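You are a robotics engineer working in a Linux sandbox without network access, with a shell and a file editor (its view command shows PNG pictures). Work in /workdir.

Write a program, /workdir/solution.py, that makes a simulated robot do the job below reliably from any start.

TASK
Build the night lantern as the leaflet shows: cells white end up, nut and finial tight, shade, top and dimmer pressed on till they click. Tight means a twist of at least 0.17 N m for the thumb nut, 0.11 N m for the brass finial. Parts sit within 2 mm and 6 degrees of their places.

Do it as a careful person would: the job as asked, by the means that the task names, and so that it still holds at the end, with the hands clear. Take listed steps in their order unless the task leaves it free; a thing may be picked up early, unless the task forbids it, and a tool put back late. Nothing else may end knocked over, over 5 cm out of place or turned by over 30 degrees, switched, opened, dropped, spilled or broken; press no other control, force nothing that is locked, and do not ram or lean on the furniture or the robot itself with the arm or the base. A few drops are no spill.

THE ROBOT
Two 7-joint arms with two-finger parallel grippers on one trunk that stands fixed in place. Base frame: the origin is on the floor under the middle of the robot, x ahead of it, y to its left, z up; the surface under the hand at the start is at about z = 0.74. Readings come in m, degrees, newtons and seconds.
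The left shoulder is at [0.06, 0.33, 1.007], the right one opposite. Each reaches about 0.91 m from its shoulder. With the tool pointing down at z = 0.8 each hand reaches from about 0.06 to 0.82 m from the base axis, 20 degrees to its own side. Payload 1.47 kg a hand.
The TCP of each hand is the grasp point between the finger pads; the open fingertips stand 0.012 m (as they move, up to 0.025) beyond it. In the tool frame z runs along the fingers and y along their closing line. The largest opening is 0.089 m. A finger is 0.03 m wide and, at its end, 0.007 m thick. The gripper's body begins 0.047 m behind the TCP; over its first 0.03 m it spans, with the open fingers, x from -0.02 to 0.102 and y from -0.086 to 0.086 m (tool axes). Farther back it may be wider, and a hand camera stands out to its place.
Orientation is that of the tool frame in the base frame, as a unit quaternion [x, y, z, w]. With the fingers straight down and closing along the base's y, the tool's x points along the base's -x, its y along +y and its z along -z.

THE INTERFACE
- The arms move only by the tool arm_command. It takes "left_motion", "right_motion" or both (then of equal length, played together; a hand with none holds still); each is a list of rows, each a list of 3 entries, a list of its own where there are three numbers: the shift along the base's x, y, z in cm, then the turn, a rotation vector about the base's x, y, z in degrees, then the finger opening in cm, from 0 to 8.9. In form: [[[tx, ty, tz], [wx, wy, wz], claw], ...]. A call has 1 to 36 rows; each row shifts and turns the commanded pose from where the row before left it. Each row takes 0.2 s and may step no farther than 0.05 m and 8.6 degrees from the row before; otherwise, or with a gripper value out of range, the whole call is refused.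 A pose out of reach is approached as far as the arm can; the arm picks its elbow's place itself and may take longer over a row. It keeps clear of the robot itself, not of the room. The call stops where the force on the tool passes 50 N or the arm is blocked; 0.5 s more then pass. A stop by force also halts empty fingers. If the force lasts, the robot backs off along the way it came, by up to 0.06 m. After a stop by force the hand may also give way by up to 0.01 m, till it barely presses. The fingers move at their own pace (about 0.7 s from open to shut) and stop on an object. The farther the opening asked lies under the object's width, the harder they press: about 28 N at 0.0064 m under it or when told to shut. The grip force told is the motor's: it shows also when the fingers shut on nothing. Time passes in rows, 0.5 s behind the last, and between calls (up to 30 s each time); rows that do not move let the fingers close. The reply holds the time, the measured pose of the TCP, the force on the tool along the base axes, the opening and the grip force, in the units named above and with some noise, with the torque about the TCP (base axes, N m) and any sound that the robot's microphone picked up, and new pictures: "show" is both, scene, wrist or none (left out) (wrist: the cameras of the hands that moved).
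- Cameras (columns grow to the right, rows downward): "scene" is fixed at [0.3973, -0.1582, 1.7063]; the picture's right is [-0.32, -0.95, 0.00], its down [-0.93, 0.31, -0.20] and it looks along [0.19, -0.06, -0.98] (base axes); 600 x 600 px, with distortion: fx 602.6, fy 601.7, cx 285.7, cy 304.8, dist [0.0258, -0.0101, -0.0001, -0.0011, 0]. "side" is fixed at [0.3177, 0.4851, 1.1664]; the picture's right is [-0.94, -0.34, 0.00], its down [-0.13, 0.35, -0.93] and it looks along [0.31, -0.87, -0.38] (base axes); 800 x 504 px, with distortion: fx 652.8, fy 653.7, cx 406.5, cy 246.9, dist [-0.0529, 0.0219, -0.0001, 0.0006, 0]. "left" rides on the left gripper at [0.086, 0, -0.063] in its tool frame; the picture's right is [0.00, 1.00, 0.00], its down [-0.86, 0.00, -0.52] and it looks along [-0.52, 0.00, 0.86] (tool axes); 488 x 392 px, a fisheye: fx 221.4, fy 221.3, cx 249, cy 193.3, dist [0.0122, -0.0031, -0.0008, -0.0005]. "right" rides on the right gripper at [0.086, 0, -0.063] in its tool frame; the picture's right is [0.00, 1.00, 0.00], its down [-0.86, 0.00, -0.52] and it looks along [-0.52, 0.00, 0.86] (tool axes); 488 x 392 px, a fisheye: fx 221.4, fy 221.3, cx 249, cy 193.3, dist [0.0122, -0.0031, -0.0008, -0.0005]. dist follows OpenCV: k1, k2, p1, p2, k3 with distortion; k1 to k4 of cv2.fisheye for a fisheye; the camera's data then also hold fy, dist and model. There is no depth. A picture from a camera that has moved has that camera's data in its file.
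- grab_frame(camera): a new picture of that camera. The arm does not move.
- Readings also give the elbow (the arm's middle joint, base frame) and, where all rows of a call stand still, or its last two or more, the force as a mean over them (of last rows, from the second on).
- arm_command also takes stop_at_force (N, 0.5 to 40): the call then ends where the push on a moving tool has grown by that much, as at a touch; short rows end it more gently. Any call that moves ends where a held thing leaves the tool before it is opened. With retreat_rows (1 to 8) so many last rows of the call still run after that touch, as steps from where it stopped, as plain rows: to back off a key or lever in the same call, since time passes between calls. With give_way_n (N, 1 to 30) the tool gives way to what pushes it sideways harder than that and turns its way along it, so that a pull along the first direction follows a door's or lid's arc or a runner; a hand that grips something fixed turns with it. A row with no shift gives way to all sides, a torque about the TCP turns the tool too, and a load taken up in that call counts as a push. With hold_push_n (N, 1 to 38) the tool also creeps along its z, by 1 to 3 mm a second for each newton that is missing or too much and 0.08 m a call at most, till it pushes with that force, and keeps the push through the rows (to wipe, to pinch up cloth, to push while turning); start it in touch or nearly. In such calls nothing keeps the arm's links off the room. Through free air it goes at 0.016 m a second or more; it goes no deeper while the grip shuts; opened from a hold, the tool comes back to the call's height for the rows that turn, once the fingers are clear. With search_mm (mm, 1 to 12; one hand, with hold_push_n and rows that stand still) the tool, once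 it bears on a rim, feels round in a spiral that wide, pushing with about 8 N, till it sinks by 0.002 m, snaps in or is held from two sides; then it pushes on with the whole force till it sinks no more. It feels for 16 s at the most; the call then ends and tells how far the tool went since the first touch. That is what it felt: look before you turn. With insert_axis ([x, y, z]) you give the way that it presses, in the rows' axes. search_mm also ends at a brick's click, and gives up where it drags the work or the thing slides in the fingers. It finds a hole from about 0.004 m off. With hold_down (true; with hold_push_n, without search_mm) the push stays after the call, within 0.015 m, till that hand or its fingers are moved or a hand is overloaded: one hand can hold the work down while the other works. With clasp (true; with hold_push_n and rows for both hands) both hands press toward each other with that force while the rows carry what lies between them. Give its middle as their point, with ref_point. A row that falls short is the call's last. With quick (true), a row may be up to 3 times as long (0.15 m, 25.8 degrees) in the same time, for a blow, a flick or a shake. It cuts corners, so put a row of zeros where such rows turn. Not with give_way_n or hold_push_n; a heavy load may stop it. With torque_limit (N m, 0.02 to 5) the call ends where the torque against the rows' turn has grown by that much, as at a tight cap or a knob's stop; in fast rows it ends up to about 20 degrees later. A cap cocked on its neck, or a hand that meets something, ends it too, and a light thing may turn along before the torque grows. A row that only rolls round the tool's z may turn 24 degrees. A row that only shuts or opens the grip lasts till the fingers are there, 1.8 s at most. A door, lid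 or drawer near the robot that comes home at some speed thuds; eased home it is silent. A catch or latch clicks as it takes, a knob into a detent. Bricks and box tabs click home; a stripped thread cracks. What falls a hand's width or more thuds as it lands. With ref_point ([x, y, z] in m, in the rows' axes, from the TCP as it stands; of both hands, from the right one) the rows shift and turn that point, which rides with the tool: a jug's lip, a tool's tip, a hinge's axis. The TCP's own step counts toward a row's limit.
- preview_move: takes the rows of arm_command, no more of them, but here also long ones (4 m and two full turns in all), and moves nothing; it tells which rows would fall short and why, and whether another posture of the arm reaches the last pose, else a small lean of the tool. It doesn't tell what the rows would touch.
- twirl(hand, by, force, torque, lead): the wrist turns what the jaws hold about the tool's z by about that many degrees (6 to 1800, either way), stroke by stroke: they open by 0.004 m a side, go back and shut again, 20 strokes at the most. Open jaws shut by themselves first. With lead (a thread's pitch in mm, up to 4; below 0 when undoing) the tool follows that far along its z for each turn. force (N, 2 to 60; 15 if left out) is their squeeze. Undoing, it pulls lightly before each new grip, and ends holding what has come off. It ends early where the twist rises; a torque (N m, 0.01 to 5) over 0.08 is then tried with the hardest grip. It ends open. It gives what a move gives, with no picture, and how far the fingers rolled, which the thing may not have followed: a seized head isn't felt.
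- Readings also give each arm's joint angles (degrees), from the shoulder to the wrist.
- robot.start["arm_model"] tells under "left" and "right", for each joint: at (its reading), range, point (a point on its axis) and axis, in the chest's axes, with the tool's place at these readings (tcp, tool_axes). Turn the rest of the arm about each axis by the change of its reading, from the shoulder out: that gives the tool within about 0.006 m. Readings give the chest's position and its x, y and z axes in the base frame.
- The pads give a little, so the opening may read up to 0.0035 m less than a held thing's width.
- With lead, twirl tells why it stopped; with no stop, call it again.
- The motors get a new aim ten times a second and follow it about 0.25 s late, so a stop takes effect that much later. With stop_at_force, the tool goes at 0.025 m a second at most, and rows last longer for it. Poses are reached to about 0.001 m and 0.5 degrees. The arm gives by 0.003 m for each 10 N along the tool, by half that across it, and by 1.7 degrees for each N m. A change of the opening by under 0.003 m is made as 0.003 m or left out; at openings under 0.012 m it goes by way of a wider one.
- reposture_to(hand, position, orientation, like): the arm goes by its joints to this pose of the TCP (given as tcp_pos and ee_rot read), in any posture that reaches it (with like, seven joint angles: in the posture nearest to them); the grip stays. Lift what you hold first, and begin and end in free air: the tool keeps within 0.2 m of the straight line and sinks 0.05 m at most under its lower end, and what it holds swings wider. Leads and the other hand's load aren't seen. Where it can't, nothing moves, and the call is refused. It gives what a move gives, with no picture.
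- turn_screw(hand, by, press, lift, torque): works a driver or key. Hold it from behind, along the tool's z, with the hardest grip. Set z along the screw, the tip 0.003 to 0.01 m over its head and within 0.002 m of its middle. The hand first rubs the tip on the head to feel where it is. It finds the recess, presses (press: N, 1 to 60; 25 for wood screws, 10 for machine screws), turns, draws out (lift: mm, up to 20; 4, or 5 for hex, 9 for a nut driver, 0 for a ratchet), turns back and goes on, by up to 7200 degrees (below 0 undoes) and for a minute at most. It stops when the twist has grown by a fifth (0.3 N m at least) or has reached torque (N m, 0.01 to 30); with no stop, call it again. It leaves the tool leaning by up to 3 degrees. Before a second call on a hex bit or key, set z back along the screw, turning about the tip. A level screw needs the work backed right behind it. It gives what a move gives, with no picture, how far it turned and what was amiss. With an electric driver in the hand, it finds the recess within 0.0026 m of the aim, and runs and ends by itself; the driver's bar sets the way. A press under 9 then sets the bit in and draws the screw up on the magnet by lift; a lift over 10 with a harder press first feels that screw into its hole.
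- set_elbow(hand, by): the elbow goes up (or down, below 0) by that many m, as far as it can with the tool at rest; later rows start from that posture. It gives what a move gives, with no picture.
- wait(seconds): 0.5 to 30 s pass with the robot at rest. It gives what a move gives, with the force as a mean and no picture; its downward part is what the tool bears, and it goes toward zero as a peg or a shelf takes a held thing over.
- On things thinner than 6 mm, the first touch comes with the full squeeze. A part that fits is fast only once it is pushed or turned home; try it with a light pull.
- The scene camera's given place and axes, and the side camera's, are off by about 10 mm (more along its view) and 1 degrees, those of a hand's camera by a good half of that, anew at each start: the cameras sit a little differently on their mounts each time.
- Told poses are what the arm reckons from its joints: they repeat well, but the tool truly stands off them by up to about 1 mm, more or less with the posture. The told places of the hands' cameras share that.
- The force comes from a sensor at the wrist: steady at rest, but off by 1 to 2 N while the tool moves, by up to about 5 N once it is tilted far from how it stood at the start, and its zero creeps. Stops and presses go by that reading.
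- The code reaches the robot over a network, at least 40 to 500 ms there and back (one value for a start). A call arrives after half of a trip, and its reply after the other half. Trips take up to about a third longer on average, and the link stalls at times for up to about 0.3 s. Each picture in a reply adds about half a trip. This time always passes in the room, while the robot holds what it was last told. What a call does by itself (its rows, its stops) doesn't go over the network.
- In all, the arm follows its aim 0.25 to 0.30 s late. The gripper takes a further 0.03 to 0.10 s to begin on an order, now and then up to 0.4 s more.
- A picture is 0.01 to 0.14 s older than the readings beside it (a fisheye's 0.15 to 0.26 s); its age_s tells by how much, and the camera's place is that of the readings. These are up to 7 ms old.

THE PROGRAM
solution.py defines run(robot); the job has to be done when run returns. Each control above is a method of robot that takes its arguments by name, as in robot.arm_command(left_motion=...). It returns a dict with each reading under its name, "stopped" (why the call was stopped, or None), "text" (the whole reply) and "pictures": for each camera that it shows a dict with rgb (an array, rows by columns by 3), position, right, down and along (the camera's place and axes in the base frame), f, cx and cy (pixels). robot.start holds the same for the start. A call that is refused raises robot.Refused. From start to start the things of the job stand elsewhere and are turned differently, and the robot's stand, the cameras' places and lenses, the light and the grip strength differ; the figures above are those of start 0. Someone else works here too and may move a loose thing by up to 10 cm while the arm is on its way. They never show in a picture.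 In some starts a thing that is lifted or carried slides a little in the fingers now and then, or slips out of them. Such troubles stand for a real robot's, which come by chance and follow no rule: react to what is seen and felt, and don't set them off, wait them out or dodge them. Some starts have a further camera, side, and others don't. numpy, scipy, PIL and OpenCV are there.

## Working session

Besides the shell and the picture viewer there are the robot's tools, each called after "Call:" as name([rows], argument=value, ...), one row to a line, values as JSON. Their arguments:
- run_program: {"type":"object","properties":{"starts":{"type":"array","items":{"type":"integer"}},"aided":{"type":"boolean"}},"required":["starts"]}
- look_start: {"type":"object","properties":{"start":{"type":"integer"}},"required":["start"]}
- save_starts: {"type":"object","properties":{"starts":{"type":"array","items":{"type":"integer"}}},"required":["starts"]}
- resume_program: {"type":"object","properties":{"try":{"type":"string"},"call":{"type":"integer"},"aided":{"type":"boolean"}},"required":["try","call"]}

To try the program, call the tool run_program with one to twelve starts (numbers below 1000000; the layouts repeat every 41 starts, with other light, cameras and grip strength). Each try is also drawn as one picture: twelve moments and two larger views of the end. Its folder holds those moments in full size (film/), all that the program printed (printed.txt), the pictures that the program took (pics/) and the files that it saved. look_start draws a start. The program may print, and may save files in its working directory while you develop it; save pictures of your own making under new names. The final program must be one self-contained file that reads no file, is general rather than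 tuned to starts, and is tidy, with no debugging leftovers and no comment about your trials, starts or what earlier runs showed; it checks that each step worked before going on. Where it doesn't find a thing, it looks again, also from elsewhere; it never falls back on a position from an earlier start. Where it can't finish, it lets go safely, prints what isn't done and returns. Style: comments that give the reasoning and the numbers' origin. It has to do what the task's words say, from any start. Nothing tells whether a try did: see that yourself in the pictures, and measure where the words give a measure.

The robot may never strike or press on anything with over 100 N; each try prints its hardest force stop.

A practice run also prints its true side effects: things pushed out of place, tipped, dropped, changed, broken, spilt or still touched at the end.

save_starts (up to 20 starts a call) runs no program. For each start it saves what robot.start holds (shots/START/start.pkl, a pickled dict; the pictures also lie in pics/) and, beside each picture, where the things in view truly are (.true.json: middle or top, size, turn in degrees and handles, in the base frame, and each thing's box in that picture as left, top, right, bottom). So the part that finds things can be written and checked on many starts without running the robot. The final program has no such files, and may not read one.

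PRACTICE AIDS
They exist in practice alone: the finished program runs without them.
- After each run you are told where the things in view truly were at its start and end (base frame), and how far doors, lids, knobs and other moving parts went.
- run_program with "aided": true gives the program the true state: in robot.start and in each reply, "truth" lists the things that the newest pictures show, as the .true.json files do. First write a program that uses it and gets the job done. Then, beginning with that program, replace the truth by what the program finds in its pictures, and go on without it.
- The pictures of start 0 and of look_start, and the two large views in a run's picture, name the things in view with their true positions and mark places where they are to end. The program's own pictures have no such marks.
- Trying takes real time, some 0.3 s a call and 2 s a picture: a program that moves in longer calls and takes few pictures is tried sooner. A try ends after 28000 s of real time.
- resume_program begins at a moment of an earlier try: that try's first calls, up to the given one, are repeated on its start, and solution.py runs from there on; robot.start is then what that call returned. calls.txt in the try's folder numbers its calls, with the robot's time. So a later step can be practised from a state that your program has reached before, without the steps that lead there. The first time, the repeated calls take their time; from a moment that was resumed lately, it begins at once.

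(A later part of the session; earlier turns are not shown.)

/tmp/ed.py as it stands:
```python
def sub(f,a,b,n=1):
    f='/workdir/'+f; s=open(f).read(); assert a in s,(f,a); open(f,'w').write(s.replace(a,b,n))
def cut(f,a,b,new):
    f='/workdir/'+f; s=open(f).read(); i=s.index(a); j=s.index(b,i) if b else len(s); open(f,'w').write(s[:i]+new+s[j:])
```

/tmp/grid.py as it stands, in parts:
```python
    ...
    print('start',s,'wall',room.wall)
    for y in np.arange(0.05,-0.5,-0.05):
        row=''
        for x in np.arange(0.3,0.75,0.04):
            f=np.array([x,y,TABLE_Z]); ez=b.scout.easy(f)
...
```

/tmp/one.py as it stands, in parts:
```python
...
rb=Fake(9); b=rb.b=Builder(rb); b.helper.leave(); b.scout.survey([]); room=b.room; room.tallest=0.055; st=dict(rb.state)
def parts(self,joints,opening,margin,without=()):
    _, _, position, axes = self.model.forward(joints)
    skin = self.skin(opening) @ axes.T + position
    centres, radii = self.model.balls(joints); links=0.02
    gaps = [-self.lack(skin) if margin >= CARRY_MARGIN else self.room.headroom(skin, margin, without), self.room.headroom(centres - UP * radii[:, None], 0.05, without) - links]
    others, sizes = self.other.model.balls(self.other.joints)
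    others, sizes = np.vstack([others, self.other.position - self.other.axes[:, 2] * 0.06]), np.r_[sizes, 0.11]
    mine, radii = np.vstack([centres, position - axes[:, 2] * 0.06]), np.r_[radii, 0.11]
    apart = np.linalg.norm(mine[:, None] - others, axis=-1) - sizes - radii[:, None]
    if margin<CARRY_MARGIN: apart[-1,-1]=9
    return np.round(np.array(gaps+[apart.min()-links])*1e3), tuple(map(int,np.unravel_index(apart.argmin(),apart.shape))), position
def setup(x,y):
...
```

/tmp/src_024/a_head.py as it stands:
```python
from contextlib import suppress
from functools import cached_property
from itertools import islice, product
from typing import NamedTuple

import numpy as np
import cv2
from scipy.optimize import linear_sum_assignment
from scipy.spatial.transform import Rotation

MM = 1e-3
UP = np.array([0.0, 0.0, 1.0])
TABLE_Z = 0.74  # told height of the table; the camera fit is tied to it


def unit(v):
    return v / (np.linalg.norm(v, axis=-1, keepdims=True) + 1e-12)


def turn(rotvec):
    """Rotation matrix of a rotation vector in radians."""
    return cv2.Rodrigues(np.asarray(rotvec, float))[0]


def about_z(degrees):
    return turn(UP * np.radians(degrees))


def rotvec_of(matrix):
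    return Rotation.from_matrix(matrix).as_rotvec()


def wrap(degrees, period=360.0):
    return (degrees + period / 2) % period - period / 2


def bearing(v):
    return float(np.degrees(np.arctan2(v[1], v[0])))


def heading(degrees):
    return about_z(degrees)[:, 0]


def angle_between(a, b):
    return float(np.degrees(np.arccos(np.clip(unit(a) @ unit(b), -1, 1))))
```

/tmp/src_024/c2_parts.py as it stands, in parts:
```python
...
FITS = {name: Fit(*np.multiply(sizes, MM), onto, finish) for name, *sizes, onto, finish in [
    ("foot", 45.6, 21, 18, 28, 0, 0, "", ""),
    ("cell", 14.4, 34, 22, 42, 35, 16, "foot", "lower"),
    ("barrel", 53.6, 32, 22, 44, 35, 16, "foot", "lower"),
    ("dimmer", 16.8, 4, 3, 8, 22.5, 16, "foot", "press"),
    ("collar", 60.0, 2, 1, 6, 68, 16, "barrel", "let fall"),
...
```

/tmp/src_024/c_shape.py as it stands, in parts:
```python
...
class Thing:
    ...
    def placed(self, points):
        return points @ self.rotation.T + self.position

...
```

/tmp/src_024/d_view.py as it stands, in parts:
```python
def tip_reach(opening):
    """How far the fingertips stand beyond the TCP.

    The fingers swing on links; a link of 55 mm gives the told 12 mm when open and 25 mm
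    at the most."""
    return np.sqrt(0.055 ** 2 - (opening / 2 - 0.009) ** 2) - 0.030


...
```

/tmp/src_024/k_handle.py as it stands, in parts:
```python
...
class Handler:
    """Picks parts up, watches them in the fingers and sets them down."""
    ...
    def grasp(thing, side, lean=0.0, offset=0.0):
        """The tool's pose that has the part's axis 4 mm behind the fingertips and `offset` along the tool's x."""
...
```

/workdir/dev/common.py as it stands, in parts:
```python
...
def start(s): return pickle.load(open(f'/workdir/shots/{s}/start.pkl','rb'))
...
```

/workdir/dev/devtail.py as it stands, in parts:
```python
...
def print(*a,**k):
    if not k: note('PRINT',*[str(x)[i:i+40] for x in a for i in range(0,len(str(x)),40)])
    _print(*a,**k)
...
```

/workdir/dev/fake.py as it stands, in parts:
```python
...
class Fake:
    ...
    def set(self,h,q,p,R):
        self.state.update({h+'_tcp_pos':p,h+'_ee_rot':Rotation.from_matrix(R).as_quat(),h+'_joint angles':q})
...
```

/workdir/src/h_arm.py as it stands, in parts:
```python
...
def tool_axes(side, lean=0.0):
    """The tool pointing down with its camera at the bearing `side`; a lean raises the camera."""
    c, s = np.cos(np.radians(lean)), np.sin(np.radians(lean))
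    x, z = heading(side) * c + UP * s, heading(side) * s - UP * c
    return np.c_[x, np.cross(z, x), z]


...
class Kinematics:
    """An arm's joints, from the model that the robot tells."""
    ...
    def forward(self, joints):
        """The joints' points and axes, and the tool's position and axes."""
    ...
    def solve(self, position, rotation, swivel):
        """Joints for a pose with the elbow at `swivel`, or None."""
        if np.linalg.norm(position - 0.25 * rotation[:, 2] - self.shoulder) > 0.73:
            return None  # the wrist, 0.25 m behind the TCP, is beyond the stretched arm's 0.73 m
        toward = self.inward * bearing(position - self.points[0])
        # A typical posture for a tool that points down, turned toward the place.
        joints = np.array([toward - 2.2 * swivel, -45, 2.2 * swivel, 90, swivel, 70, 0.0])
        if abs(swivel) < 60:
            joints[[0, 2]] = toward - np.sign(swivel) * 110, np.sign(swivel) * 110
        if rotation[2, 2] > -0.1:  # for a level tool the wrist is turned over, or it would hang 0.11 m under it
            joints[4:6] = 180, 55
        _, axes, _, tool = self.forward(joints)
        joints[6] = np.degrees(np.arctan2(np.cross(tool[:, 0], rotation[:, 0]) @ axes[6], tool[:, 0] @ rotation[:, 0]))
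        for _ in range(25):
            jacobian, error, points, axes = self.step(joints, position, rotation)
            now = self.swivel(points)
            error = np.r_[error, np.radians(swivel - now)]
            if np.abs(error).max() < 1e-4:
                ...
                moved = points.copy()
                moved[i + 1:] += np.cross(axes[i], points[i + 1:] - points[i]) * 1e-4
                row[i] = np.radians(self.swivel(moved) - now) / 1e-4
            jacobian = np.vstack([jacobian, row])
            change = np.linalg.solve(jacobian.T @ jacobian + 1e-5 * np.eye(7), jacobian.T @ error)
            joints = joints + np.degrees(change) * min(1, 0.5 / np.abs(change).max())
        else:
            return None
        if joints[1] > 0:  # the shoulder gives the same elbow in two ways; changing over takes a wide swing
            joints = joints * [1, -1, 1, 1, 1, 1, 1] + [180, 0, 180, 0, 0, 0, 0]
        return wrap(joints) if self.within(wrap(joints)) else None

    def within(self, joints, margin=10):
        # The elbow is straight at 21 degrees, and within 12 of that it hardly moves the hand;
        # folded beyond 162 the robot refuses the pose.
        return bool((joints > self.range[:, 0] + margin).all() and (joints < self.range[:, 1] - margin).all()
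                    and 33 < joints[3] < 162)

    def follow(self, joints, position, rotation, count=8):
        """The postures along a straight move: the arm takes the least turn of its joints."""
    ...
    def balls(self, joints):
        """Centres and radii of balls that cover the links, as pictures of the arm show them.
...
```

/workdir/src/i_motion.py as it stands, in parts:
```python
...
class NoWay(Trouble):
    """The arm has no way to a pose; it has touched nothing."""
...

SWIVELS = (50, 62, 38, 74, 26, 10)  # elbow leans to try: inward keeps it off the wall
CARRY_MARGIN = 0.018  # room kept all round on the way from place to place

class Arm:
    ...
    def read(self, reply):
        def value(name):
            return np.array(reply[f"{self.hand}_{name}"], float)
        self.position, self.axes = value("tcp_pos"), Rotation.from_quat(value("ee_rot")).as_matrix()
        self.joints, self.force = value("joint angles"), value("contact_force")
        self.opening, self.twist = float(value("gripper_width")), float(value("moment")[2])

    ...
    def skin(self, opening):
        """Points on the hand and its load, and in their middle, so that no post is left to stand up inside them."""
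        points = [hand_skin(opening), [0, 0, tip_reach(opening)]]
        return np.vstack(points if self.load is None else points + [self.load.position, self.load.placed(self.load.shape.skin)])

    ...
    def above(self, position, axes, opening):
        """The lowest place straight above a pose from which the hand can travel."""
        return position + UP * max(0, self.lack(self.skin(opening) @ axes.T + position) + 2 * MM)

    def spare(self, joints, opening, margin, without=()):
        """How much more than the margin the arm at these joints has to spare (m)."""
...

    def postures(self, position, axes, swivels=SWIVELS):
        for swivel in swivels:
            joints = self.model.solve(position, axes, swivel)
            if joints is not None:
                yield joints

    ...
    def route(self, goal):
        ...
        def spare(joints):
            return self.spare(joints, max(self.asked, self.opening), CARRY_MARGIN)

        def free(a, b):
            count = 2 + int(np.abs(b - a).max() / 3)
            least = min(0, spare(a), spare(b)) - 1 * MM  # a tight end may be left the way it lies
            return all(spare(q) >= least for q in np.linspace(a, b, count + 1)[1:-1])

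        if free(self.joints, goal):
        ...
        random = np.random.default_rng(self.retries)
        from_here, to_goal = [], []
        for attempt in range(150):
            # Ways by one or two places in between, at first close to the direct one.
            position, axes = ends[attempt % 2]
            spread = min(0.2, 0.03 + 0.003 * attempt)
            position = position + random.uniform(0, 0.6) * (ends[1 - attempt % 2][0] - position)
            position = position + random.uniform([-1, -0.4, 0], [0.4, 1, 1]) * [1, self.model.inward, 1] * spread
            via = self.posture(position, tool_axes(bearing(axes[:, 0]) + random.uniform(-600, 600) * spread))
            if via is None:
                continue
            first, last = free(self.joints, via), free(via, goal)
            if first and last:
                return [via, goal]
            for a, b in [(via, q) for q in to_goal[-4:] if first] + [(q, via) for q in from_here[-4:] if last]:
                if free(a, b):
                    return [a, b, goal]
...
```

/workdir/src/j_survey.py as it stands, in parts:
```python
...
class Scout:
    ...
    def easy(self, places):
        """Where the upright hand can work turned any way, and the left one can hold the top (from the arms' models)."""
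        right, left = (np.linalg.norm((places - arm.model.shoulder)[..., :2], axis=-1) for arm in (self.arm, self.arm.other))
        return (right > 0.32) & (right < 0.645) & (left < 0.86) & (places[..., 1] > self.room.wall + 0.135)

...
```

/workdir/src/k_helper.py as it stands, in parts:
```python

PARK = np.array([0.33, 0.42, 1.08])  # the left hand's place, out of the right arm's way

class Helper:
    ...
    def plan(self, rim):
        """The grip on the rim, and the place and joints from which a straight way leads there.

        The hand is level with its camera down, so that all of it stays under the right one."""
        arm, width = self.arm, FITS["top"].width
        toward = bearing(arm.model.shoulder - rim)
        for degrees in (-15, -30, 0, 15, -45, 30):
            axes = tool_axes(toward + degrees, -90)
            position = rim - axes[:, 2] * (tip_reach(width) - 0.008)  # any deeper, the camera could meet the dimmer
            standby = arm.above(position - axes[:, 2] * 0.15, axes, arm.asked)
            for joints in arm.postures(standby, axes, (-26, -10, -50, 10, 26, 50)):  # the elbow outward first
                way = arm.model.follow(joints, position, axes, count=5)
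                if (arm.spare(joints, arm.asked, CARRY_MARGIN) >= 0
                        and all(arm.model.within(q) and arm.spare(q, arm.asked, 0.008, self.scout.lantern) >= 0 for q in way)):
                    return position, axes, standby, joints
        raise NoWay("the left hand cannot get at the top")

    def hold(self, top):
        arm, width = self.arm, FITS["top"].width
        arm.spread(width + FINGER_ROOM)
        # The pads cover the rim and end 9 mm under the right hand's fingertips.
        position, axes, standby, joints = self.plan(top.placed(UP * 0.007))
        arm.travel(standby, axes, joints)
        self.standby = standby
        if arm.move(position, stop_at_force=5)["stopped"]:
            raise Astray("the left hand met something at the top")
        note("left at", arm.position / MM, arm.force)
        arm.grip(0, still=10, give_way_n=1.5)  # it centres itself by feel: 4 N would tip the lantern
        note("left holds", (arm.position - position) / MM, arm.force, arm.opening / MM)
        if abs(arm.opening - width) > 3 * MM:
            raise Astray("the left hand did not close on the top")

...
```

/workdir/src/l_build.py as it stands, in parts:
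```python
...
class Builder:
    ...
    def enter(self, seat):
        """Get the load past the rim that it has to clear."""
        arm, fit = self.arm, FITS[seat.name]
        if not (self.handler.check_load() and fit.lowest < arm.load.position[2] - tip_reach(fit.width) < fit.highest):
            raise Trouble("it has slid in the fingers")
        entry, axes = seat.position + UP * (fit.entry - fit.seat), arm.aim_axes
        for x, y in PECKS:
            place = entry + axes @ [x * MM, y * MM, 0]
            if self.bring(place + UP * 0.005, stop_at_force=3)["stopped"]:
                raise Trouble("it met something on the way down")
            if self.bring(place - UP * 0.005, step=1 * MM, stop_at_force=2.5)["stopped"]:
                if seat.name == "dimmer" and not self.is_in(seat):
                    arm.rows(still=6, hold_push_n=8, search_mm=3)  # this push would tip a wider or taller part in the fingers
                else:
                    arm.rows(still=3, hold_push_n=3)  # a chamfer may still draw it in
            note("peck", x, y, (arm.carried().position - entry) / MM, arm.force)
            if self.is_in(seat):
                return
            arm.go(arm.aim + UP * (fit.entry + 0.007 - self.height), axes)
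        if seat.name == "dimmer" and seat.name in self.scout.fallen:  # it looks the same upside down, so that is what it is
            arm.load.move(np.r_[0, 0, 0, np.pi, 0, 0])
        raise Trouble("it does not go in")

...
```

```bash
cd /workdir; export OMP_NUM_THREADS=1 OPENBLAS_NUM_THREADS=1; python3 - <<'E'
import sys; sys.path.insert(0,'/tmp')
from ed import *
cut('src/i_motion.py','''        others, sizes = self.other.model.balls''','''    def postures(''','''        other = self.other
        others, sizes = other.model.balls(other.joints)
        others, sizes = np.vstack([others, other.position - other.axes[:, 2] * 0.06]), np.r_[sizes, 0.11]
        mine, radii = np.vstack([centres, position - axes[:, 2] * 0.06]), np.r_[radii, 0.11]
        apart = np.linalg.norm(mine[:, None] - others, axis=-1) - sizes - radii[:, None] - links
        if apart[-1, -1] < 0:  # the balls round the two hands meet; the hands need not
            apart[-1, -1] = KDTree(other.skin(other.opening)).query((skin - other.position) @ other.axes)[0].min() - margin
        return min(*gaps, apart.min())

''')
sub('src/a_head.py','from scipy.spatial.transform','from scipy.spatial import KDTree\nfrom scipy.spatial.transform')
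sub('src/i_motion.py','''            return all(spare(q) >= least for q in np.linspace(a, b, count + 1)[1:-1])
''','''            way = np.linspace(a, b, count + 1)
            places = np.array([self.model.forward(q)[2] for q in way[::3]] + [self.model.forward(b)[2]])
            chord = np.linspace(places[0], places[-1], 20)
            # The robot refuses a way that swings 0.2 m wide or sinks 0.05 m under its lower end.
            return (KDTree(chord).query(places)[0].max() < 0.19 and places[:, 2].min() > chord[:, 2].min() - 0.045
                    and all(spare(q) >= least for q in way[1:-1]))
''')
sub('src/i_motion.py','tool_axes(bearing(axes[:, 0]) + random.uniform(-600, 600) * spread))','about_z(random.uniform(-600, 600) * spread) @ axes)')
sub('src/h_arm.py','if rotation[2, 2] > -0.1:  # for a level tool','if rotation[2, 2] > -0.2:  # for a level tool')
E
cat > /tmp/g2.py <<'E'
exec(open('/tmp/one.py').read().split("if __name__")[0])
import collections
for x,y in[(0.6,-0.1),(0.5,-0.05),(0.46,-0.16),(0.38,-0.26),(0.4,-0.1),(0.52,-0.31),(0.67,-0.16),(0.66,-0.28),(0.45,-0.4)]:
    f,L,seat,side,q=setup(x,y); h=b.helper.arm; h.asked=0.062; h.opening=0.062; rim=L[-1].placed(UP*0.007); toward=bearing(h.model.shoulder-rim)
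    print((x,y),round(toward),'right side',side)
    for d in(-60,-45,-30,-15,0,15,30):
        axes=tool_axes(toward+d,-80); position=rim-axes[:,2]*(tip_reach(0.0497)-0.008); standby=h.above(position-axes[:,2]*0.08,axes,0.062); out=[]
        for sw in(10,26,38,50):
            K=h.model.solve(standby,axes,sw)
            if K is None: out.append('-'); continue
            way=h.model.follow(K,position,axes,count=4)
            out.append((K.round().astype(int).tolist()[2:6],int(h.spare(K,0.062,CARRY_MARGIN)*1e3),int(min(h.spare(w,0.062,0.008,L) for w in way)*1e3),int(all(h.model.within(w) for w in way))))
        print('  ',d,*out)
E
python3 /tmp/g2.py
```

```text
(0.6, -0.1) 141 right side 105
   -60 - ([145, 90, 103, 99], -141, 5, 1) ([132, 91, 112, 107], -145, 5, 1) ([120, 91, 123, 115], -152, -2, 1)
   -45 ([161, 111, 105, 77], -125, 0, 0) ([136, 112, 115, 89], -125, 0, 1) ([122, 113, 123, 98], -125, 0, 1) ([113, 114, 131, 106], -125, 0, 1)
   -30 ([155, 125, 125, 67], 2, 20, 1) ([127, 127, 132, 78], 2, 20, 1) ([116, 128, 138, 86], 2, 20, 1) ([108, 129, 145, 92], 2, 20, 1)
   -15 ([148, 133, 150, 57], 2, 21, 1) ([120, 135, 153, 64], 2, 21, 1) ([111, 136, 157, 69], 2, 21, 1) ([106, 137, 161, 73], 1, 21, 0)
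   0 - - - -
   15 ([148, 131, -148, 47], 2, 21, 1) ([122, 129, -148, 39], 2, 2, 1) ([113, 128, -150, 33], 1, -14, 1) ([107, 126, -155, 28], 1, -16, 1)
   30 ([155, 124, -118, 52], -14, 1, 1) ([128, 122, -113, 40], -25, -13, 1) ([116, 121, -110, 30], -30, -25, 1) ([108, 120, -108, 21], -23, -25, 1)
(0.5, -0.05) 139 right side 105
   -60 ([159, 113, 86, 93], -127, -145, 1) ([134, 113, 96, 106], -127, -145, 1) ([121, 114, 104, 115], -127, -146, 1) ([111, 114, 112, 124], -127, -153, 1)
   -45 ([147, 132, 100, 83], -124, -144, 1) ([118, 133, 108, 97], -124, -144, 1) ([108, 133, 115, 107], -124, -144, 1) ([102, 134, 123, 116], -124, -145, 1)
   -30 ([116, 147, 120, 73], -124, -144, 1) ([99, 148, 126, 85], -124, -144, 1) ([96, 149, 132, 94], -124, -144, 1) ([94, 150, 138, 102], -124, -144, 1)
   -15 ([93, 155, 147, 64], -55, -58, 1) ([92, 157, 151, 72], -55, -58, 1) ([92, 158, 156, 77], -55, -58, 1) ([94, 158, 161, 81], -55, -58, 0)
   0 - - - -
   15 ([96, 153, -145, 53], 1, 21, 1) ([95, 151, -145, 44], 1, 21, 1) ([95, 149, -147, 38], 2, 17, 1) ([96, 148, -151, 31], 2, 8, 1)
   30 ([129, 144, -115, 58], 2, 21, 1) ([107, 143, -111, 44], 2, 8, 1) ([101, 142, -109, 34], 2, -1, 1) ([97, 141, -108, 24], 2, -4, 1)
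(0.46, -0.16) 129 right side 90
   -60 ([163, 103, 89, 91], 2, 21, 0) ([140, 103, 100, 103], 2, 21, 1) ([127, 104, 108, 112], 2, 21, 1) ([116, 104, 118, 120], 2, 21, 1)
   -45 ([157, 122, 104, 81], 1, 20, 1) ([130, 123, 112, 94], 2, 20, 1) ([117, 124, 120, 103], 1, 20, 1) ([109, 125, 128, 111], 1, 20, 1)
   -30 ([145, 137, 123, 71], 2, 20, 1) ([117, 138, 130, 83], 2, 20, 1) ([108, 139, 136, 91], 2, 14, 1) ([103, 141, 143, 98], -5, 0, 1)
   -15 ([128, 145, 149, 61], 2, 21, 1) ([107, 147, 153, 68], 2, 21, 1) ([102, 148, 156, 73], 2, 21, 1) ([100, 148, 161, 77], 2, 21, 0)
   0 - - - -
   15 ([130, 143, -147, 51], 2, 21, 1) ([109, 141, -147, 42], 2, 21, 1) ([104, 139, -149, 36], 2, 10, 1) ([101, 138, -153, 30], 1, 10, 1)
   30 ([145, 135, -117, 55], 2, 21, 1) ([118, 134, -113, 42], 2, 4, 1) ([109, 132, -111, 32], 2, -3, 1) ([102, 131, -110, 22], 2, -1, 1)
(0.38, -0.26) 118 right side 90
   -60 - ([143, 95, 102, 101], 2, 21, 1) ([130, 95, 111, 109], 1, 21, 1) ([119, 96, 121, 117], 1, 21, 1)
   -45 ([160, 115, 105, 79], 2, 20, 1) ([135, 116, 114, 91], 2, 20, 1) ([122, 117, 122, 100], 2, 20, 1) ([112, 118, 130, 108], 2, 20, 1)
   -30 ([152, 129, 125, 68], 2, 20, 1) ([124, 131, 131, 80], 2, 20, 1) ([113, 132, 137, 87], 2, 20, 1) ([107, 133, 144, 94], 2, 20, 1)
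   -15 ([143, 137, 150, 58], 2, 20, 1) ([116, 139, 153, 65], 2, 20, 1) ([108, 140, 157, 70], 2, 20, 1) ([104, 141, 161, 74], 2, 20, 0)
   0 - - - -
   15 ([144, 135, -148, 48], 2, 21, 1) ([118, 133, -148, 40], 2, 19, 1) ([110, 132, -150, 34], 1, 7, 1) ([105, 130, -154, 29], 1, 8, 1)
   30 ([153, 127, -118, 53], 2, 21, 1) ([125, 126, -113, 41], 0, 4, 1) ([114, 125, -111, 31], 0, -5, 1) ([106, 123, -109, 21], -3, -2, 1)
(0.4, -0.1) 128 right side 105
   -60 ([158, 119, 84, 94], -114, -120, 1) ([132, 119, 93, 107], -114, -120, 1) ([119, 119, 101, 117], -116, -123, 1) ([110, 120, 109, 127], -120, -128, 1)
   -45 ([144, 137, 99, 85], -134, -48, 1) ([116, 138, 106, 99], -134, -51, 1) ([107, 138, 113, 109], -134, -63, 1) ([101, 139, 120, 119], -134, -74, 1)
   -30 ([109, 152, 118, 76], -118, -103, 1) ([97, 153, 124, 89], -118, -103, 1) ([94, 154, 130, 98], -118, -103, 1) ([94, 156, 137, 106], -118, -103, 1)
   -15 ([64, 161, 146, 65], -12, -21, 1) - - -
   0 - - - -
   15 ([68, 159, -143, 54], 2, 21, 1) ([84, 157, -143, 45], 1, 21, 1) ([89, 156, -145, 38], 1, 21, 1) ([92, 154, -148, 31], 2, 21, 1)
   30 ([111, 150, -112, 59], 2, 21, 1) ([98, 149, -109, 45], 2, 21, 1) ([95, 148, -107, 35], 2, 21, 1) ([93, 147, -106, 24], 1, 21, 1)
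(0.52, -0.31) 126 right side 75
   -60 - ([151, 58, 107, 92], 2, 20, 1) ([139, 58, 118, 98], 2, 20, 1) ([127, 59, 129, 103], 2, 20, 1)
   -45 - ([146, 88, 118, 82], 1, 20, 1) ([133, 89, 126, 89], 2, 20, 1) ([121, 90, 136, 95], 2, 20, 1)
   -30 ([163, 103, 125, 60], 2, 21, 0) ([140, 105, 133, 70], 2, 21, 1) ([127, 106, 140, 76], 2, 21, 1) ([117, 107, 147, 82], 2, 21, 1)
   -15 ([161, 111, 149, 49], 2, 21, 1) ([136, 113, 153, 55], 2, 21, 1) ([123, 114, 156, 60], 2, 10, 1) ([114, 114, 160, 64], 1, 11, 1)
   0 - - - -
   15 ([161, 109, -147, 39], 0, 8, 1) ([137, 107, -147, 32], -21, -27, 1) ([125, 105, -149, 26], -25, -28, 1) ([115, 103, -153, 21], -8, -8, 1)
   30 ([163, 102, -116, 46], -23, -21, 1) ([140, 100, -109, 35], -36, -36, 1) ([127, 99, -104, 27], -28, -29, 1) ([116, 98, -98, 18], -21, -10, 1)
(0.67, -0.16) 141 right side 105
   -60 - ([151, 60, 107, 93], 0, 1, 1) ([139, 61, 118, 98], -3, 2, 1) ([127, 62, 129, 104], -8, -2, 1)
   -45 - ([145, 90, 118, 82], 1, -29, 1) ([132, 91, 126, 89], 2, -29, 1) ([121, 92, 135, 96], 2, -29, 1)
   -30 ([163, 105, 125, 60], 2, -29, 0) ([139, 106, 133, 70], 2, -29, 1) ([126, 107, 140, 77], 1, -29, 1) ([116, 109, 147, 83], 2, -29, 1)
   -15 ([160, 112, 149, 49], 2, -29, 1) ([135, 114, 153, 56], 2, -29, 1) ([123, 115, 157, 60], 2, -29, 1) ([114, 116, 161, 64], 1, -29, 0)
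   0 - - - -
   15 ([160, 110, -147, 40], -2, 6, 1) ([136, 108, -147, 32], -16, -3, 1) ([124, 106, -149, 27], -9, -2, 1) ([115, 104, -154, 22], -6, -9, 1)
   30 ([163, 103, -116, 47], -29, -12, 1) ([140, 102, -110, 36], -43, -26, 1) ([127, 101, -105, 27], -47, -33, 1) ([116, 100, -99, 18], -45, -30, 1)
(0.66, -0.28) 135 right side 90
   -60 - - - -
   -45 - ([150, 66, 117, 75], 2, 17, 1) ([137, 67, 127, 81], 2, 17, 1) ([126, 67, 137, 86], 2, 17, 1)
   -30 - ([146, 87, 132, 63], 2, 17, 1) ([132, 88, 139, 69], 2, 17, 1) ([121, 89, 146, 74], 2, 17, 1)
   -15 ([165, 93, 147, 42], 2, 21, 0) ([143, 94, 151, 48], 2, 21, 1) ([130, 96, 155, 52], 2, 21, 1) ([120, 97, 159, 56], 2, 21, 1)
   0 - - - -
   15 - ([144, 88, -143, 26], -20, -7, 1) ([131, 86, -144, 20], -13, -11, 1) ([121, 83, -148, 15], -14, -10, 1)
   30 - ([146, 82, -102, 32], -40, -22, 1) ([133, 82, -94, 25], -39, -22, 1) ([122, 82, -85, 17], -32, -17, 1)
(0.45, -0.4) 118 right side 60
   -60 - - - -
   -45 - ([149, 76, 118, 78], 1, 20, 1) ([136, 77, 127, 84], 2, 20, 1) ([124, 78, 137, 90], 2, 20, 1)
   -30 - ([144, 95, 133, 66], 2, 21, 1) ([131, 96, 140, 72], 2, 21, 1) ([120, 97, 147, 78], 1, 21, 1)
   -15 ([163, 101, 148, 45], 2, 21, 1) ([141, 102, 152, 51], 1, -3, 1) ([128, 103, 156, 56], -11, -10, 1) ([118, 104, 160, 59], 0, 3, 1)
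   0 - - - -
   15 ([164, 98, -145, 36], -24, -24, 1) ([141, 96, -145, 28], -41, -41, 1) ([129, 94, -147, 23], -32, -28, 1) ([119, 92, -151, 18], -20, -18, 1)
   30 - ([144, 90, -106, 33], -44, -36, 1) ([131, 89, -99, 25], -51, -38, 1) ([119, 89, -91, 17], -55, -48, 1)
```

```bash
cd /workdir; export OMP_NUM_THREADS=1 OPENBLAS_NUM_THREADS=1; python3 - <<'E'
import sys; sys.path.insert(0,'/tmp')
from ed import *
cut('src/k_helper.py','''        The hand is level with its camera''','''    def hold(''','''        The hand is nearly level with its camera down, so that all of it stays under the right one."""
        arm, width = self.arm, FITS["top"].width
        toward = bearing(arm.model.shoulder - rim)
        for degrees in (-30, -15, -45, 15, -60, 30):  # straight on, the wrist would be at its stop
            axes = tool_axes(toward + degrees, -80)
            position = rim - axes[:, 2] * (tip_reach(width) - 0.008)  # any deeper, the camera could meet the dimmer
            standby = arm.above(position - axes[:, 2] * 0.08, axes, arm.asked)
            for joints in arm.postures(standby, axes, (26, 38, 10, 50)):
                way = arm.model.follow(joints, position, axes, count=4)
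                if (arm.spare(joints, arm.asked, CARRY_MARGIN) >= 0
                        and all(arm.model.within(q) and arm.spare(q, arm.asked, 0.008, self.scout.lantern) >= 0 for q in way)):
                    return position, axes, standby, joints
        raise NoWay("the left hand cannot get at the top")

''')
sub('src/k_helper.py','[0.33, 0.42, 1.08]','[0.33, 0.42, 1.15]')
sub('src/j_survey.py','(left < 0.86)','(left < 0.96)')
E
sed -i 's/np.arange(0.05,-0.5,-0.05)/np.arange(-0.02,-0.5,-0.08)/; s/np.arange(0.3,0.75,0.04)/np.arange(0.34,0.75,0.06)/' /tmp/grid.py; time timeout 550 python3 /tmp/grid.py 4
```

```text
start 4 wall -0.5970000000000001Traceback (most recent call last):
  File "/tmp/grid.py", line 23, in <module>
    t0=time.process_time(); n0=len(rb.log); b.helper.hold(L[-1]); h=b.helper.arm
                                            ~~~~~~~~~~~~~^^^^^^^
  File "/workdir/src/k_helper.py", line 35, in hold
    arm.travel(standby, axes, joints)
    ~~~~~~~~~~^^^^^^^^^^^^^^^^^^^^^^^
  File "/workdir/src/i_motion.py", line 261, in travel
    route = self.route(joints)
  File "/workdir/src/i_motion.py", line 253, in route
    to_goal += [via] * last
               ~~~~~~^~~~~~
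TypeError: can't multiply sequence by non-int of type 'numpy.bool'

real	0m14.319s
user	0m14.142s
sys	0m0.171s
```

```bash
cd /workdir; export OMP_NUM_THREADS=1 OPENBLAS_NUM_THREADS=1; python3 - <<'E'
import sys; sys.path.insert(0,'/tmp')
from ed import *
sub('src/i_motion.py','''            return (KDTree(chord).query(places)[0].max() < 0.19 and places[:, 2].min() > chord[:, 2].min() - 0.045
                    and all(spare(q) >= least for q in way[1:-1]))
''','''            if KDTree(chord).query(places)[0].max() > 0.19 or places[:, 2].min() < chord[:, 2].min() - 0.045:
                return False
            return all(spare(q) >= least for q in way[1:-1])
''')
E
time timeout 550 python3 /tmp/grid.py 4
```

```text
start 4 wall -0.5970000000000001
-0.02    no!  30+r  30+r   rt!  15+r   rt      .
-0.10    rt!  15+r  15 r  15 r  15 r -15 r -15 r
-0.18      . -30 r   rt!   rt! -30 r -30 r -45 r
-0.26      . -30 r -30 r -30 r -30 r -30 r   no!
-0.34      . -30 r -30 r -30 r -30 r -30 r   no!
-0.42      . -30 r -30 r -30 r   no!   no!   no 
real	3m19.209s
user	3m18.866s
sys	0m0.128s
```

```bash
cd /workdir; export OMP_NUM_THREADS=1 OPENBLAS_NUM_THREADS=1; cat > /tmp/g3.py <<'E'
exec(open('/tmp/one.py').read().split("if __name__")[0])
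f,L,seat,side,q=setup(0.52,-0.26); b.helper.hold(L[-1]); h=b.helper.arm; a=b.arm
ql=a.model.follow(q,*Handler.grasp(seat,side))[-1]; rb.set('right',ql,*Handler.grasp(seat,side)); a.read(rb.state)
j=a.joints
for d in range(0,330,30):
    j=a.model.follow(j,a.position,a.axes@about_z(d),2)[-1]
    _,_,p,ax=a.model.forward(j); sk=a.skin(0.0248)@ax.T+p; o=h.skin(h.opening)@h.axes.T+h.position; D,I=KDTree(o).query(sk); i=D.argmin()
    print(d,round(a.spare(j,0.0248,0.008,L)*1e3,1),round(D[i]*1e3,1),(sk[i]-f)*1e3,(o[I[i]]-f)*1e3,parts(a,j,0.0248,0.008,L)[:2],a.model.within(j))
for x,y in[(0.46,-0.18),(0.52,-0.18)]:
    f,L,seat,side,q=setup(x,y); h.asked=h.opening=0.062
    position,axes,standby,joints=b.helper.plan(L[-1].placed(UP*0.007)); print(h.joints.round(),joints.round(),bearing(-axes[:,2]),standby)
    ch=np.linspace(h.position,standby,30)
    for qq in np.linspace(h.joints,joints,11): print('  ',parts(h,qq,0.062,CARRY_MARGIN),round(h.spare(qq,0.062,CARRY_MARGIN)*1e3),KDTree(ch).query(h.model.forward(qq)[2])[0].round(2))
K=h.model
for dist in(0.86,0.88,0.9,0.92,0.94,0.96):
    rim=K.shoulder*[1,1,0]+heading(-48)*dist+UP*0.87
    for d in(-30,-15,-8):
        axes=tool_axes(132+d,-80); print(dist,d,[None if (q:=K.solve(rim-axes[:,2]*0.015,axes,sw)) is None else q.round().astype(int).tolist()[2:6] for sw in(10,26,38,50)])
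E
python3 /tmp/g3.py
```

```text
0 -0.3 7.7 [ 22.62   9.47 154.  ] [ 23.75  10.67 146.52] (array([141., 117.,  21.]), (36, 35)) True
30 -0.4 7.6 [-24.32   3.11 154.  ] [-25.77   3.77 146.52] (array([141., 117.,  21.]), (36, 35)) True
60 1.7 9.7 [-19.51  14.86 154.  ] [-27.08  13.17 148.19] (array([141., 117.,  21.]), (36, 35)) True
90 -0.4 7.6 [ 19.51  14.86 154.  ] [ 23.11  15.28 147.34] (array([141., 117.,   8.]), (11, 11)) True
120 -5.0 8.6 [-24.32  -3.11 154.  ] [-25.07  -1.2  145.63] (array([141., 117.,  -5.]), (11, 11)) True
150 -14.9 7.7 [-22.62   9.47 154.  ] [-26.41   8.38 147.34] (array([141., 117., -15.]), (11, 11)) True
180 -21.7 7.7 [ 22.62   9.47 154.  ] [ 23.75  10.67 146.52] (array([141., 117., -22.]), (11, 11)) True
210 -27.5 7.6 [-24.32   3.11 154.  ] [-25.77   3.77 146.52] (array([141., 117., -27.]), (11, 13)) True
240 -31.8 9.7 [-19.51  14.86 154.  ] [-27.08  13.17 148.19] (array([141., 117., -32.]), (11, 13)) True
270 -34.4 7.6 [ 19.51  14.86 154.  ] [ 23.11  15.28 147.34] (array([141., 117., -34.]), (11, 14)) True
300 -37.2 8.6 [-24.32  -3.11 154.  ] [-25.07  -1.2  145.63] (array([141., 117., -37.]), (11, 14)) False
[ -78.  -46.   32.  116.   23.  104. -139.] [-92. -30. 120. 135. 130.  81.  38.] 98.1006205266583 [ 0.45 -0.09  0.91]Traceback (most recent call last):
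  File "/tmp/g3.py", line 13, in <module>
    for qq in np.linspace(h.joints,joints,11): print('  ',parts(h,qq,0.062,CARRY_MARGIN),round(h.spare(qq,0.062,CARRY_MARGIN)*1e3),KDTree(ch).query(h.model.forward(qq)[2])[0].round(2))
                                                                                                                                   ^^^^^^^^^^^^^^^^^^^^^^^^^^^^^^^^^^^^^^^^^^^^^^^^^
AttributeError: 'float' object has no attribute 'round'
```

```bash
cd /workdir; export OMP_NUM_THREADS=1 OPENBLAS_NUM_THREADS=1; python3 - <<'E'
import sys; sys.path.insert(0,'/tmp')
from ed import *
sub('src/i_motion.py','@ other.axes)[0].min() - margin\n','@ other.axes)[0].min() - 0.7 * margin\n')
sub('src/h_arm.py','        if joints[1] > 0:  #','        if joints[1] * swivel > 0:  #')
sub('src/k_helper.py','UP * 0.007','UP * 0.005')
E
sed -i 's/for sw in(10,26,38,50):/for sw in(-5,-15,-26,-40):/; s/tolist()\[2:6\]/tolist()[:6]/; s/for d in(-60,-45,-30,-15,0,15,30)/for d in(-45,-30,-15,15,30)/' /tmp/g2.py; python3 /tmp/g2.py | tr -d ','; cat > /tmp/g4.py <<'E'
import sys; sys.path.insert(0,'/workdir/dev')
from lib import *
K=Kinematics(start(0),'left')
for dist in(0.86,0.88,0.9,0.92,0.94,0.96):
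    rim=K.shoulder*[1,1,0]+heading(-48)*dist+UP*0.87
    for d in(-30,-15,-8):
        axes=tool_axes(132+d,-80); print(dist,d,[None if (q:=K.solve(rim-axes[:,2]*0.015,axes,sw)) is None else q.round().astype(int).tolist()[2:6] for sw in(-5,-15,-26,-40)])
E
python3 /tmp/g4.py
```

```text
(0.6 -0.1) 141 right side 105
   -45 ([5 31 10 111 97 66] -125 0 1) ([-10 33 28 110 91 58] -125 -24 1) ([-23 39 44 111 84 49] -125 -64 1) ([-34 48 59 111 73 38] -125 -77 1)
   -30 ([8 23 13 124 120 56] 2 22 1) ([-12 27 35 123 116 48] 2 22 1) ([-27 34 52 122 113 40] 2 20 1) ([-37 45 65 121 110 29] -1 -7 1)
   -15 ([12 17 17 132 148 50] 2 23 1) ([-13 22 43 131 148 45] 2 23 1) ([-28 31 58 129 148 39] 2 23 1) ([-38 44 69 127 151 32] 2 -5 1)
   15 ([31 17 17 133 -149 54] 2 23 1) ([5 22 44 134 -151 59] 2 23 1) ([-11 30 60 135 -153 64] 2 23 1) ([-21 43 70 136 -158 69] 2 4 1)
   30 ([45 22 13 125 -123 63] 2 11 1) ([24 26 36 126 -127 71] 2 13 1) ([8 33 53 127 -132 78] 2 22 1) ([-3 45 66 128 -139 87] 2 6 1)
(0.5 -0.05) 139 right side 105
   -45 ([-8 16 18 132 93 70] -124 -144 1) ([-33 22 45 132 88 62] -124 -144 1) ([-48 30 62 132 83 52] -124 -144 1) ([-56 42 73 132 74 40] -124 -144 1)
   -30 ([-27 7 43 145 115 61] -124 -144 1) ([-53 16 70 144 113 52] -124 -144 1) ([-61 26 79 143 111 43] -124 -144 1) ([-64 40 84 142 109 31] -124 -144 1)
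   -15 ([-54 5 80 154 145 56] -55 -58 1) ([-60 15 85 152 145 50] -55 -58 1) ([-61 26 85 151 145 44] -55 -58 1) ([-62 40 85 149 148 37] -57 -58 1)
   15 ([-30 5 84 155 -147 61] 2 23 1) ([-35 15 88 156 -149 66] 1 23 1) ([-37 26 88 157 -152 72] 2 23 1) ([-39 40 87 158 -156 77] 2 23 1)
   30 ([34 9 33 146 -119 70] 2 23 1) ([3 17 64 147 -122 78] 2 23 1) ([-8 27 75 148 -127 87] 2 23 1) ([-14 41 81 149 -134 97] 2 23 1)
(0.46 -0.16) 129 right side 90
   -45 ([12 25 12 122 96 68] 2 22 1) ([-7 28 33 122 90 60] 2 22 1) ([-22 35 50 122 84 51] -22 14 1) ([-33 45 64 123 75 39] -53 -38 1)
   -30 ([11 15 19 135 118 59] 2 22 1) ([-15 21 46 135 116 51] 2 22 1) ([-29 30 62 134 113 42] 2 22 1) ([-38 42 73 132 111 31] 2 12 1)
   -15 ([8 10 31 144 147 53] 2 23 1) ([-22 17 60 142 147 48] 2 23 1) ([-33 28 71 141 147 42] 2 23 1) ([-39 41 77 139 150 35] 2 23 1)
   15 ([30 9 32 145 -148 58] 2 23 1) ([-1 17 63 146 -150 63] 2 23 1) ([-13 27 74 147 -153 68] 2 23 1) ([-19 41 79 148 -157 74] 2 23 1)
   30 ([54 15 19 136 -122 67] 2 23 1) ([27 21 47 137 -125 75] 2 23 1) ([12 29 63 138 -130 83] 2 23 1) ([2 42 73 140 -137 92] 2 23 1)
(0.38 -0.26) 118 right side 90
   -45 ([27 29 10 114 97 67] 2 23 1) ([11 32 29 114 91 59] 2 23 1) ([-3 38 45 114 84 50] 2 23 1) ([-14 48 60 115 74 39] 2 -14 1)
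   -30 ([28 20 15 128 119 57] 2 23 1) ([6 25 38 127 116 49] 2 23 1) ([-8 32 55 126 113 41] 2 23 1) ([-18 44 68 125 110 29] 2 6 1)
   -15 ([31 15 20 136 148 51] 2 23 1) ([4 21 47 135 148 46] 2 23 1) ([-10 30 62 133 148 40] 2 23 1) ([-19 43 71 131 151 33] 2 14 1)
   15 ([51 14 21 137 -149 56] 2 23 1) ([23 20 49 138 -151 61] 2 23 1) ([8 29 64 139 -153 65] 2 23 1) ([-2 42 73 140 -157 71] 2 11 1)
   30 ([67 20 15 129 -123 65] 2 23 1) ([44 24 39 130 -127 72] 2 23 1) ([29 32 56 131 -131 80] 2 23 1) ([18 44 68 132 -138 89] 2 23 1)
(0.4 -0.1) 128 right side 105
   -45 ([-2 15 20 137 92 72] -134 -36 1) ([-28 21 48 137 87 63] -134 -36 1) ([-43 29 64 137 82 53] -134 -34 1) ([-51 42 74 138 73 41] -134 -50 1)
   -30 ([-30 6 53 151 114 64] -118 -103 1) ([-51 15 75 150 111 55] -118 -103 1) ([-57 26 82 149 109 45] -118 -103 1) ([-59 40 85 148 107 33] -118 -103 1)
   -15 ([-96 7 131 160 143 57] -12 -21 1) ([-71 15 104 159 143 51] -12 -21 1) ([-64 26 96 157 143 45] -12 -21 1) ([-61 40 91 155 145 37] -12 -21 1)
   15 ([-67 7 134 161 -145 62] 1 23 1) ([-43 16 108 162 -147 68] 2 23 1) - -
   30 ([25 6 55 152 -117 72] 2 23 1) ([3 15 78 152 -120 80] 2 23 1) ([-3 26 84 153 -124 89] 2 23 1) ([-6 40 86 155 -131 100] 2 23 1)
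(0.52 -0.31) 126 right side 75
   -45 ([29 46 7 87 96 62] 2 22 1) ([20 48 21 87 89 55] 2 8 1) ([10 51 34 87 80 48] 2 -28 1) ([1 58 50 88 67 39] -13 -65 1)
   -30 ([33 36 9 102 118 50] 2 23 1) ([20 39 25 101 114 43] 2 23 1) ([9 43 40 100 109 35] 2 -3 1) ([-1 52 55 99 103 25] 2 -42 1)
   -15 ([38 31 10 109 147 42] 2 23 1) ([23 34 28 108 147 37] 2 23 1) ([9 40 43 107 147 32] 2 9 1) ([-2 50 57 104 150 26] 2 -38 1)
   15 ([52 31 10 110 -149 46] 2 23 1) ([36 33 28 112 -150 51] 2 23 1) ([22 39 44 113 -153 55] 2 23 1) ([10 49 58 114 -157 61] 2 -32 1)
   30 ([62 36 9 103 -123 57] -5 11 1) ([48 38 25 104 -128 63] 2 22 1) ([36 43 40 105 -133 70] 2 22 1) ([25 52 55 106 -141 77] 2 22 1)
(0.67 -0.16) 141 right side 105
   -45 ([13 45 7 88 96 62] 2 -29 1) ([3 47 21 88 89 55] 2 -29 1) ([-6 50 35 88 80 48] 2 -29 1) ([-15 57 50 89 68 39] -31 -61 1)
   -30 ([17 35 9 103 119 50] 2 -29 1) ([4 38 25 103 114 43] 2 -29 1) ([-8 43 40 102 110 36] 2 -29 1) ([-18 51 55 100 104 25] 2 -39 1)
   -15 ([22 30 10 111 147 42] 2 -29 1) ([6 33 28 109 147 38] 2 -29 1) ([-7 39 44 108 147 32] 2 -29 1) ([-18 49 58 106 150 26] 2 -34 1)
   15 ([37 30 10 112 -149 47] 2 23 1) ([20 33 29 113 -151 51] 2 23 1) ([6 38 45 114 -153 56] 2 11 1) ([-6 49 59 115 -157 61] 2 -33 1)
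   30 ([46 35 9 104 -123 57] -9 5 1) ([32 37 25 105 -128 63] 2 7 1) ([20 42 41 106 -133 70] 2 6 1) ([8 51 56 108 -141 78] 2 -36 1)
(0.66 -0.28) 135 right side 90
   -45 ([24 58 6 65 92 59] 2 -72 1) ([18 59 18 65 83 54] 1 -96 1) ([12 61 30 65 73 48] -22 -114 1) ([5 66 45 66 59 41] -55 -137 1)
   -30 ([28 46 7 84 114 45] 2 18 1) ([19 48 20 83 108 39] 2 -23 1) ([11 51 34 82 102 32] 2 -57 1) ([2 58 49 82 92 23] -13 -86 1)
   -15 ([34 41 8 91 144 35] 2 23 1) ([23 44 22 90 143 31] 2 7 1) ([12 48 36 88 143 26] 2 -44 1) ([3 56 51 85 144 19] -5 -93 1)
   15 ([45 41 8 92 -146 40] 1 15 1) ([33 43 22 93 -148 44] 2 23 1) ([22 47 37 95 -151 48] 2 -17 1) ([11 55 52 96 -156 53] 0 -75 1)
   30 ([53 47 7 84 -120 51] -21 -1 1) ([43 48 20 85 -126 57] -11 8 1) ([34 52 34 86 -132 63] 2 20 1) ([24 58 49 88 -141 70] 2 11 1)
(0.45 -0.4) 118 right side 60
   -45 ([39 53 6 75 94 60] 2 23 1) ([32 54 19 75 86 54] 2 23 1) ([24 57 31 75 77 48] 2 0 1) ([16 63 46 76 63 40] -38 -52 1)
   -30 ([43 42 7 92 117 47] 2 23 1) ([33 44 22 91 111 41] 2 23 1) ([23 48 36 90 106 33] 2 23 1) ([14 56 51 89 98 24] -2 -17 1)
   -15 ([49 37 8 99 146 38] 2 23 1) ([36 39 24 98 145 33] 2 23 1) ([24 45 39 96 145 28] 2 23 1) ([14 53 53 94 147 22] 2 -6 1)
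   15 ([61 37 8 100 -147 43] -2 13 1) ([47 39 24 101 -149 47] 2 23 1) ([35 44 39 102 -152 51] 2 23 1) ([24 52 54 104 -156 56] 2 23 1)
   30 ([69 42 8 93 -122 53] -27 -19 1) ([58 44 22 94 -127 60] -6 3 1) ([48 48 36 95 -133 66] 2 19 1) ([37 55 51 96 -141 73] 2 23 1)
0.86 -30 [[5, 57, 112, 38], [16, 56, 104, 34], [28, 56, 95, 29], [42, 56, 83, 22]]
0.86 -15 [[6, 61, 140, 26], [17, 59, 136, 22], [29, 57, 133, 18], [43, 55, 129, 12]]
0.86 -8 [[6, 60, 157, 22], [17, 59, 156, 20], [29, 57, 156, 17], [43, 55, 158, 13]]
0.88 -30 [[5, 45, 106, 37], [16, 45, 98, 33], [27, 44, 88, 28], [41, 45, 74, 23]]
0.88 -15 [[5, 50, 134, 22], [16, 48, 129, 19], [27, 47, 124, 15], [42, 44, 117, 9]]
0.88 -8 [[5, 48, 152, 17], [16, 46, 151, 14], [27, 44, 149, 11], [41, 40, 149, 7]]
0.9 -30 [None, None, None, None]
0.9 -15 [[5, 34, 122, 18], None, None, None]
0.9 -8 [None, None, None, None]
0.92 -30 [None, None, None, None]
0.92 -15 [None, None, None, None]
0.92 -8 [None, None, None, None]
0.94 -30 [None, None, None, None]
0.94 -15 [None, None, None, None]
0.94 -8 [None, None, None, None]
0.96 -30 [None, None, None, None]
0.96 -15 [None, None, None, None]
0.96 -8 [None, None, None, None]
```

View /workdir/start0/pics/000_left.png

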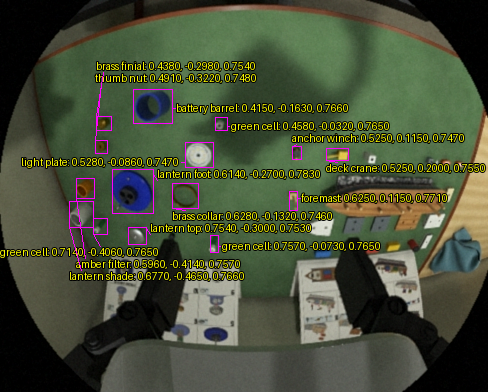

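```bash
cd /workdir; export OMP_NUM_THREADS=1 OPENBLAS_NUM_THREADS=1; python3 - <<'E'
import sys; sys.path.insert(0,'/tmp')
from ed import *
sub('src/i_motion.py','SWIVELS = (50, 62, 38, 74, 26, 10)  # elbow leans to try: inward keeps it off the wall\n','''# Elbow leans to try: the right one inward, off the wall, and the left one outward, off the right arm.
SWIVELS = {"right": (50, 62, 38, 74, 26, 10), "left": (-15, -5, -26, -40)}
''')
sub('src/i_motion.py','''    def postures(self, position, axes, swivels=SWIVELS):
        for swivel in swivels:''','''    def postures(self, position, axes):
        for swivel in SWIVELS[self.hand]:''')
sub('src/k_helper.py','arm.postures(standby, axes, (26, 38, 10, 50))','arm.postures(standby, axes)')
sub('src/j_survey.py','(left < 0.96)','(left < 0.88)')
E
time timeout 550 python3 /tmp/grid.py 4
```

```text
start 4 wall -0.5970000000000001
-0.02    no!  30+r  30 r  30+r  15+r  15+      .
-0.10   30 r  15 r  15+r  15+r  15+r   rt!   rt 
-0.18      .   rt!   rt!   rt!   rt!   rt!  30+r
-0.26      . -30+  -30+  -30+  -30+  -30+   15+r
-0.34      . -30+  -30+  -30+  -30   -15+    no 
-0.42      . -30 r -30 r -30     no      .     .
real	3m11.219s
user	3m10.996s
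sys	0m0.172s
```

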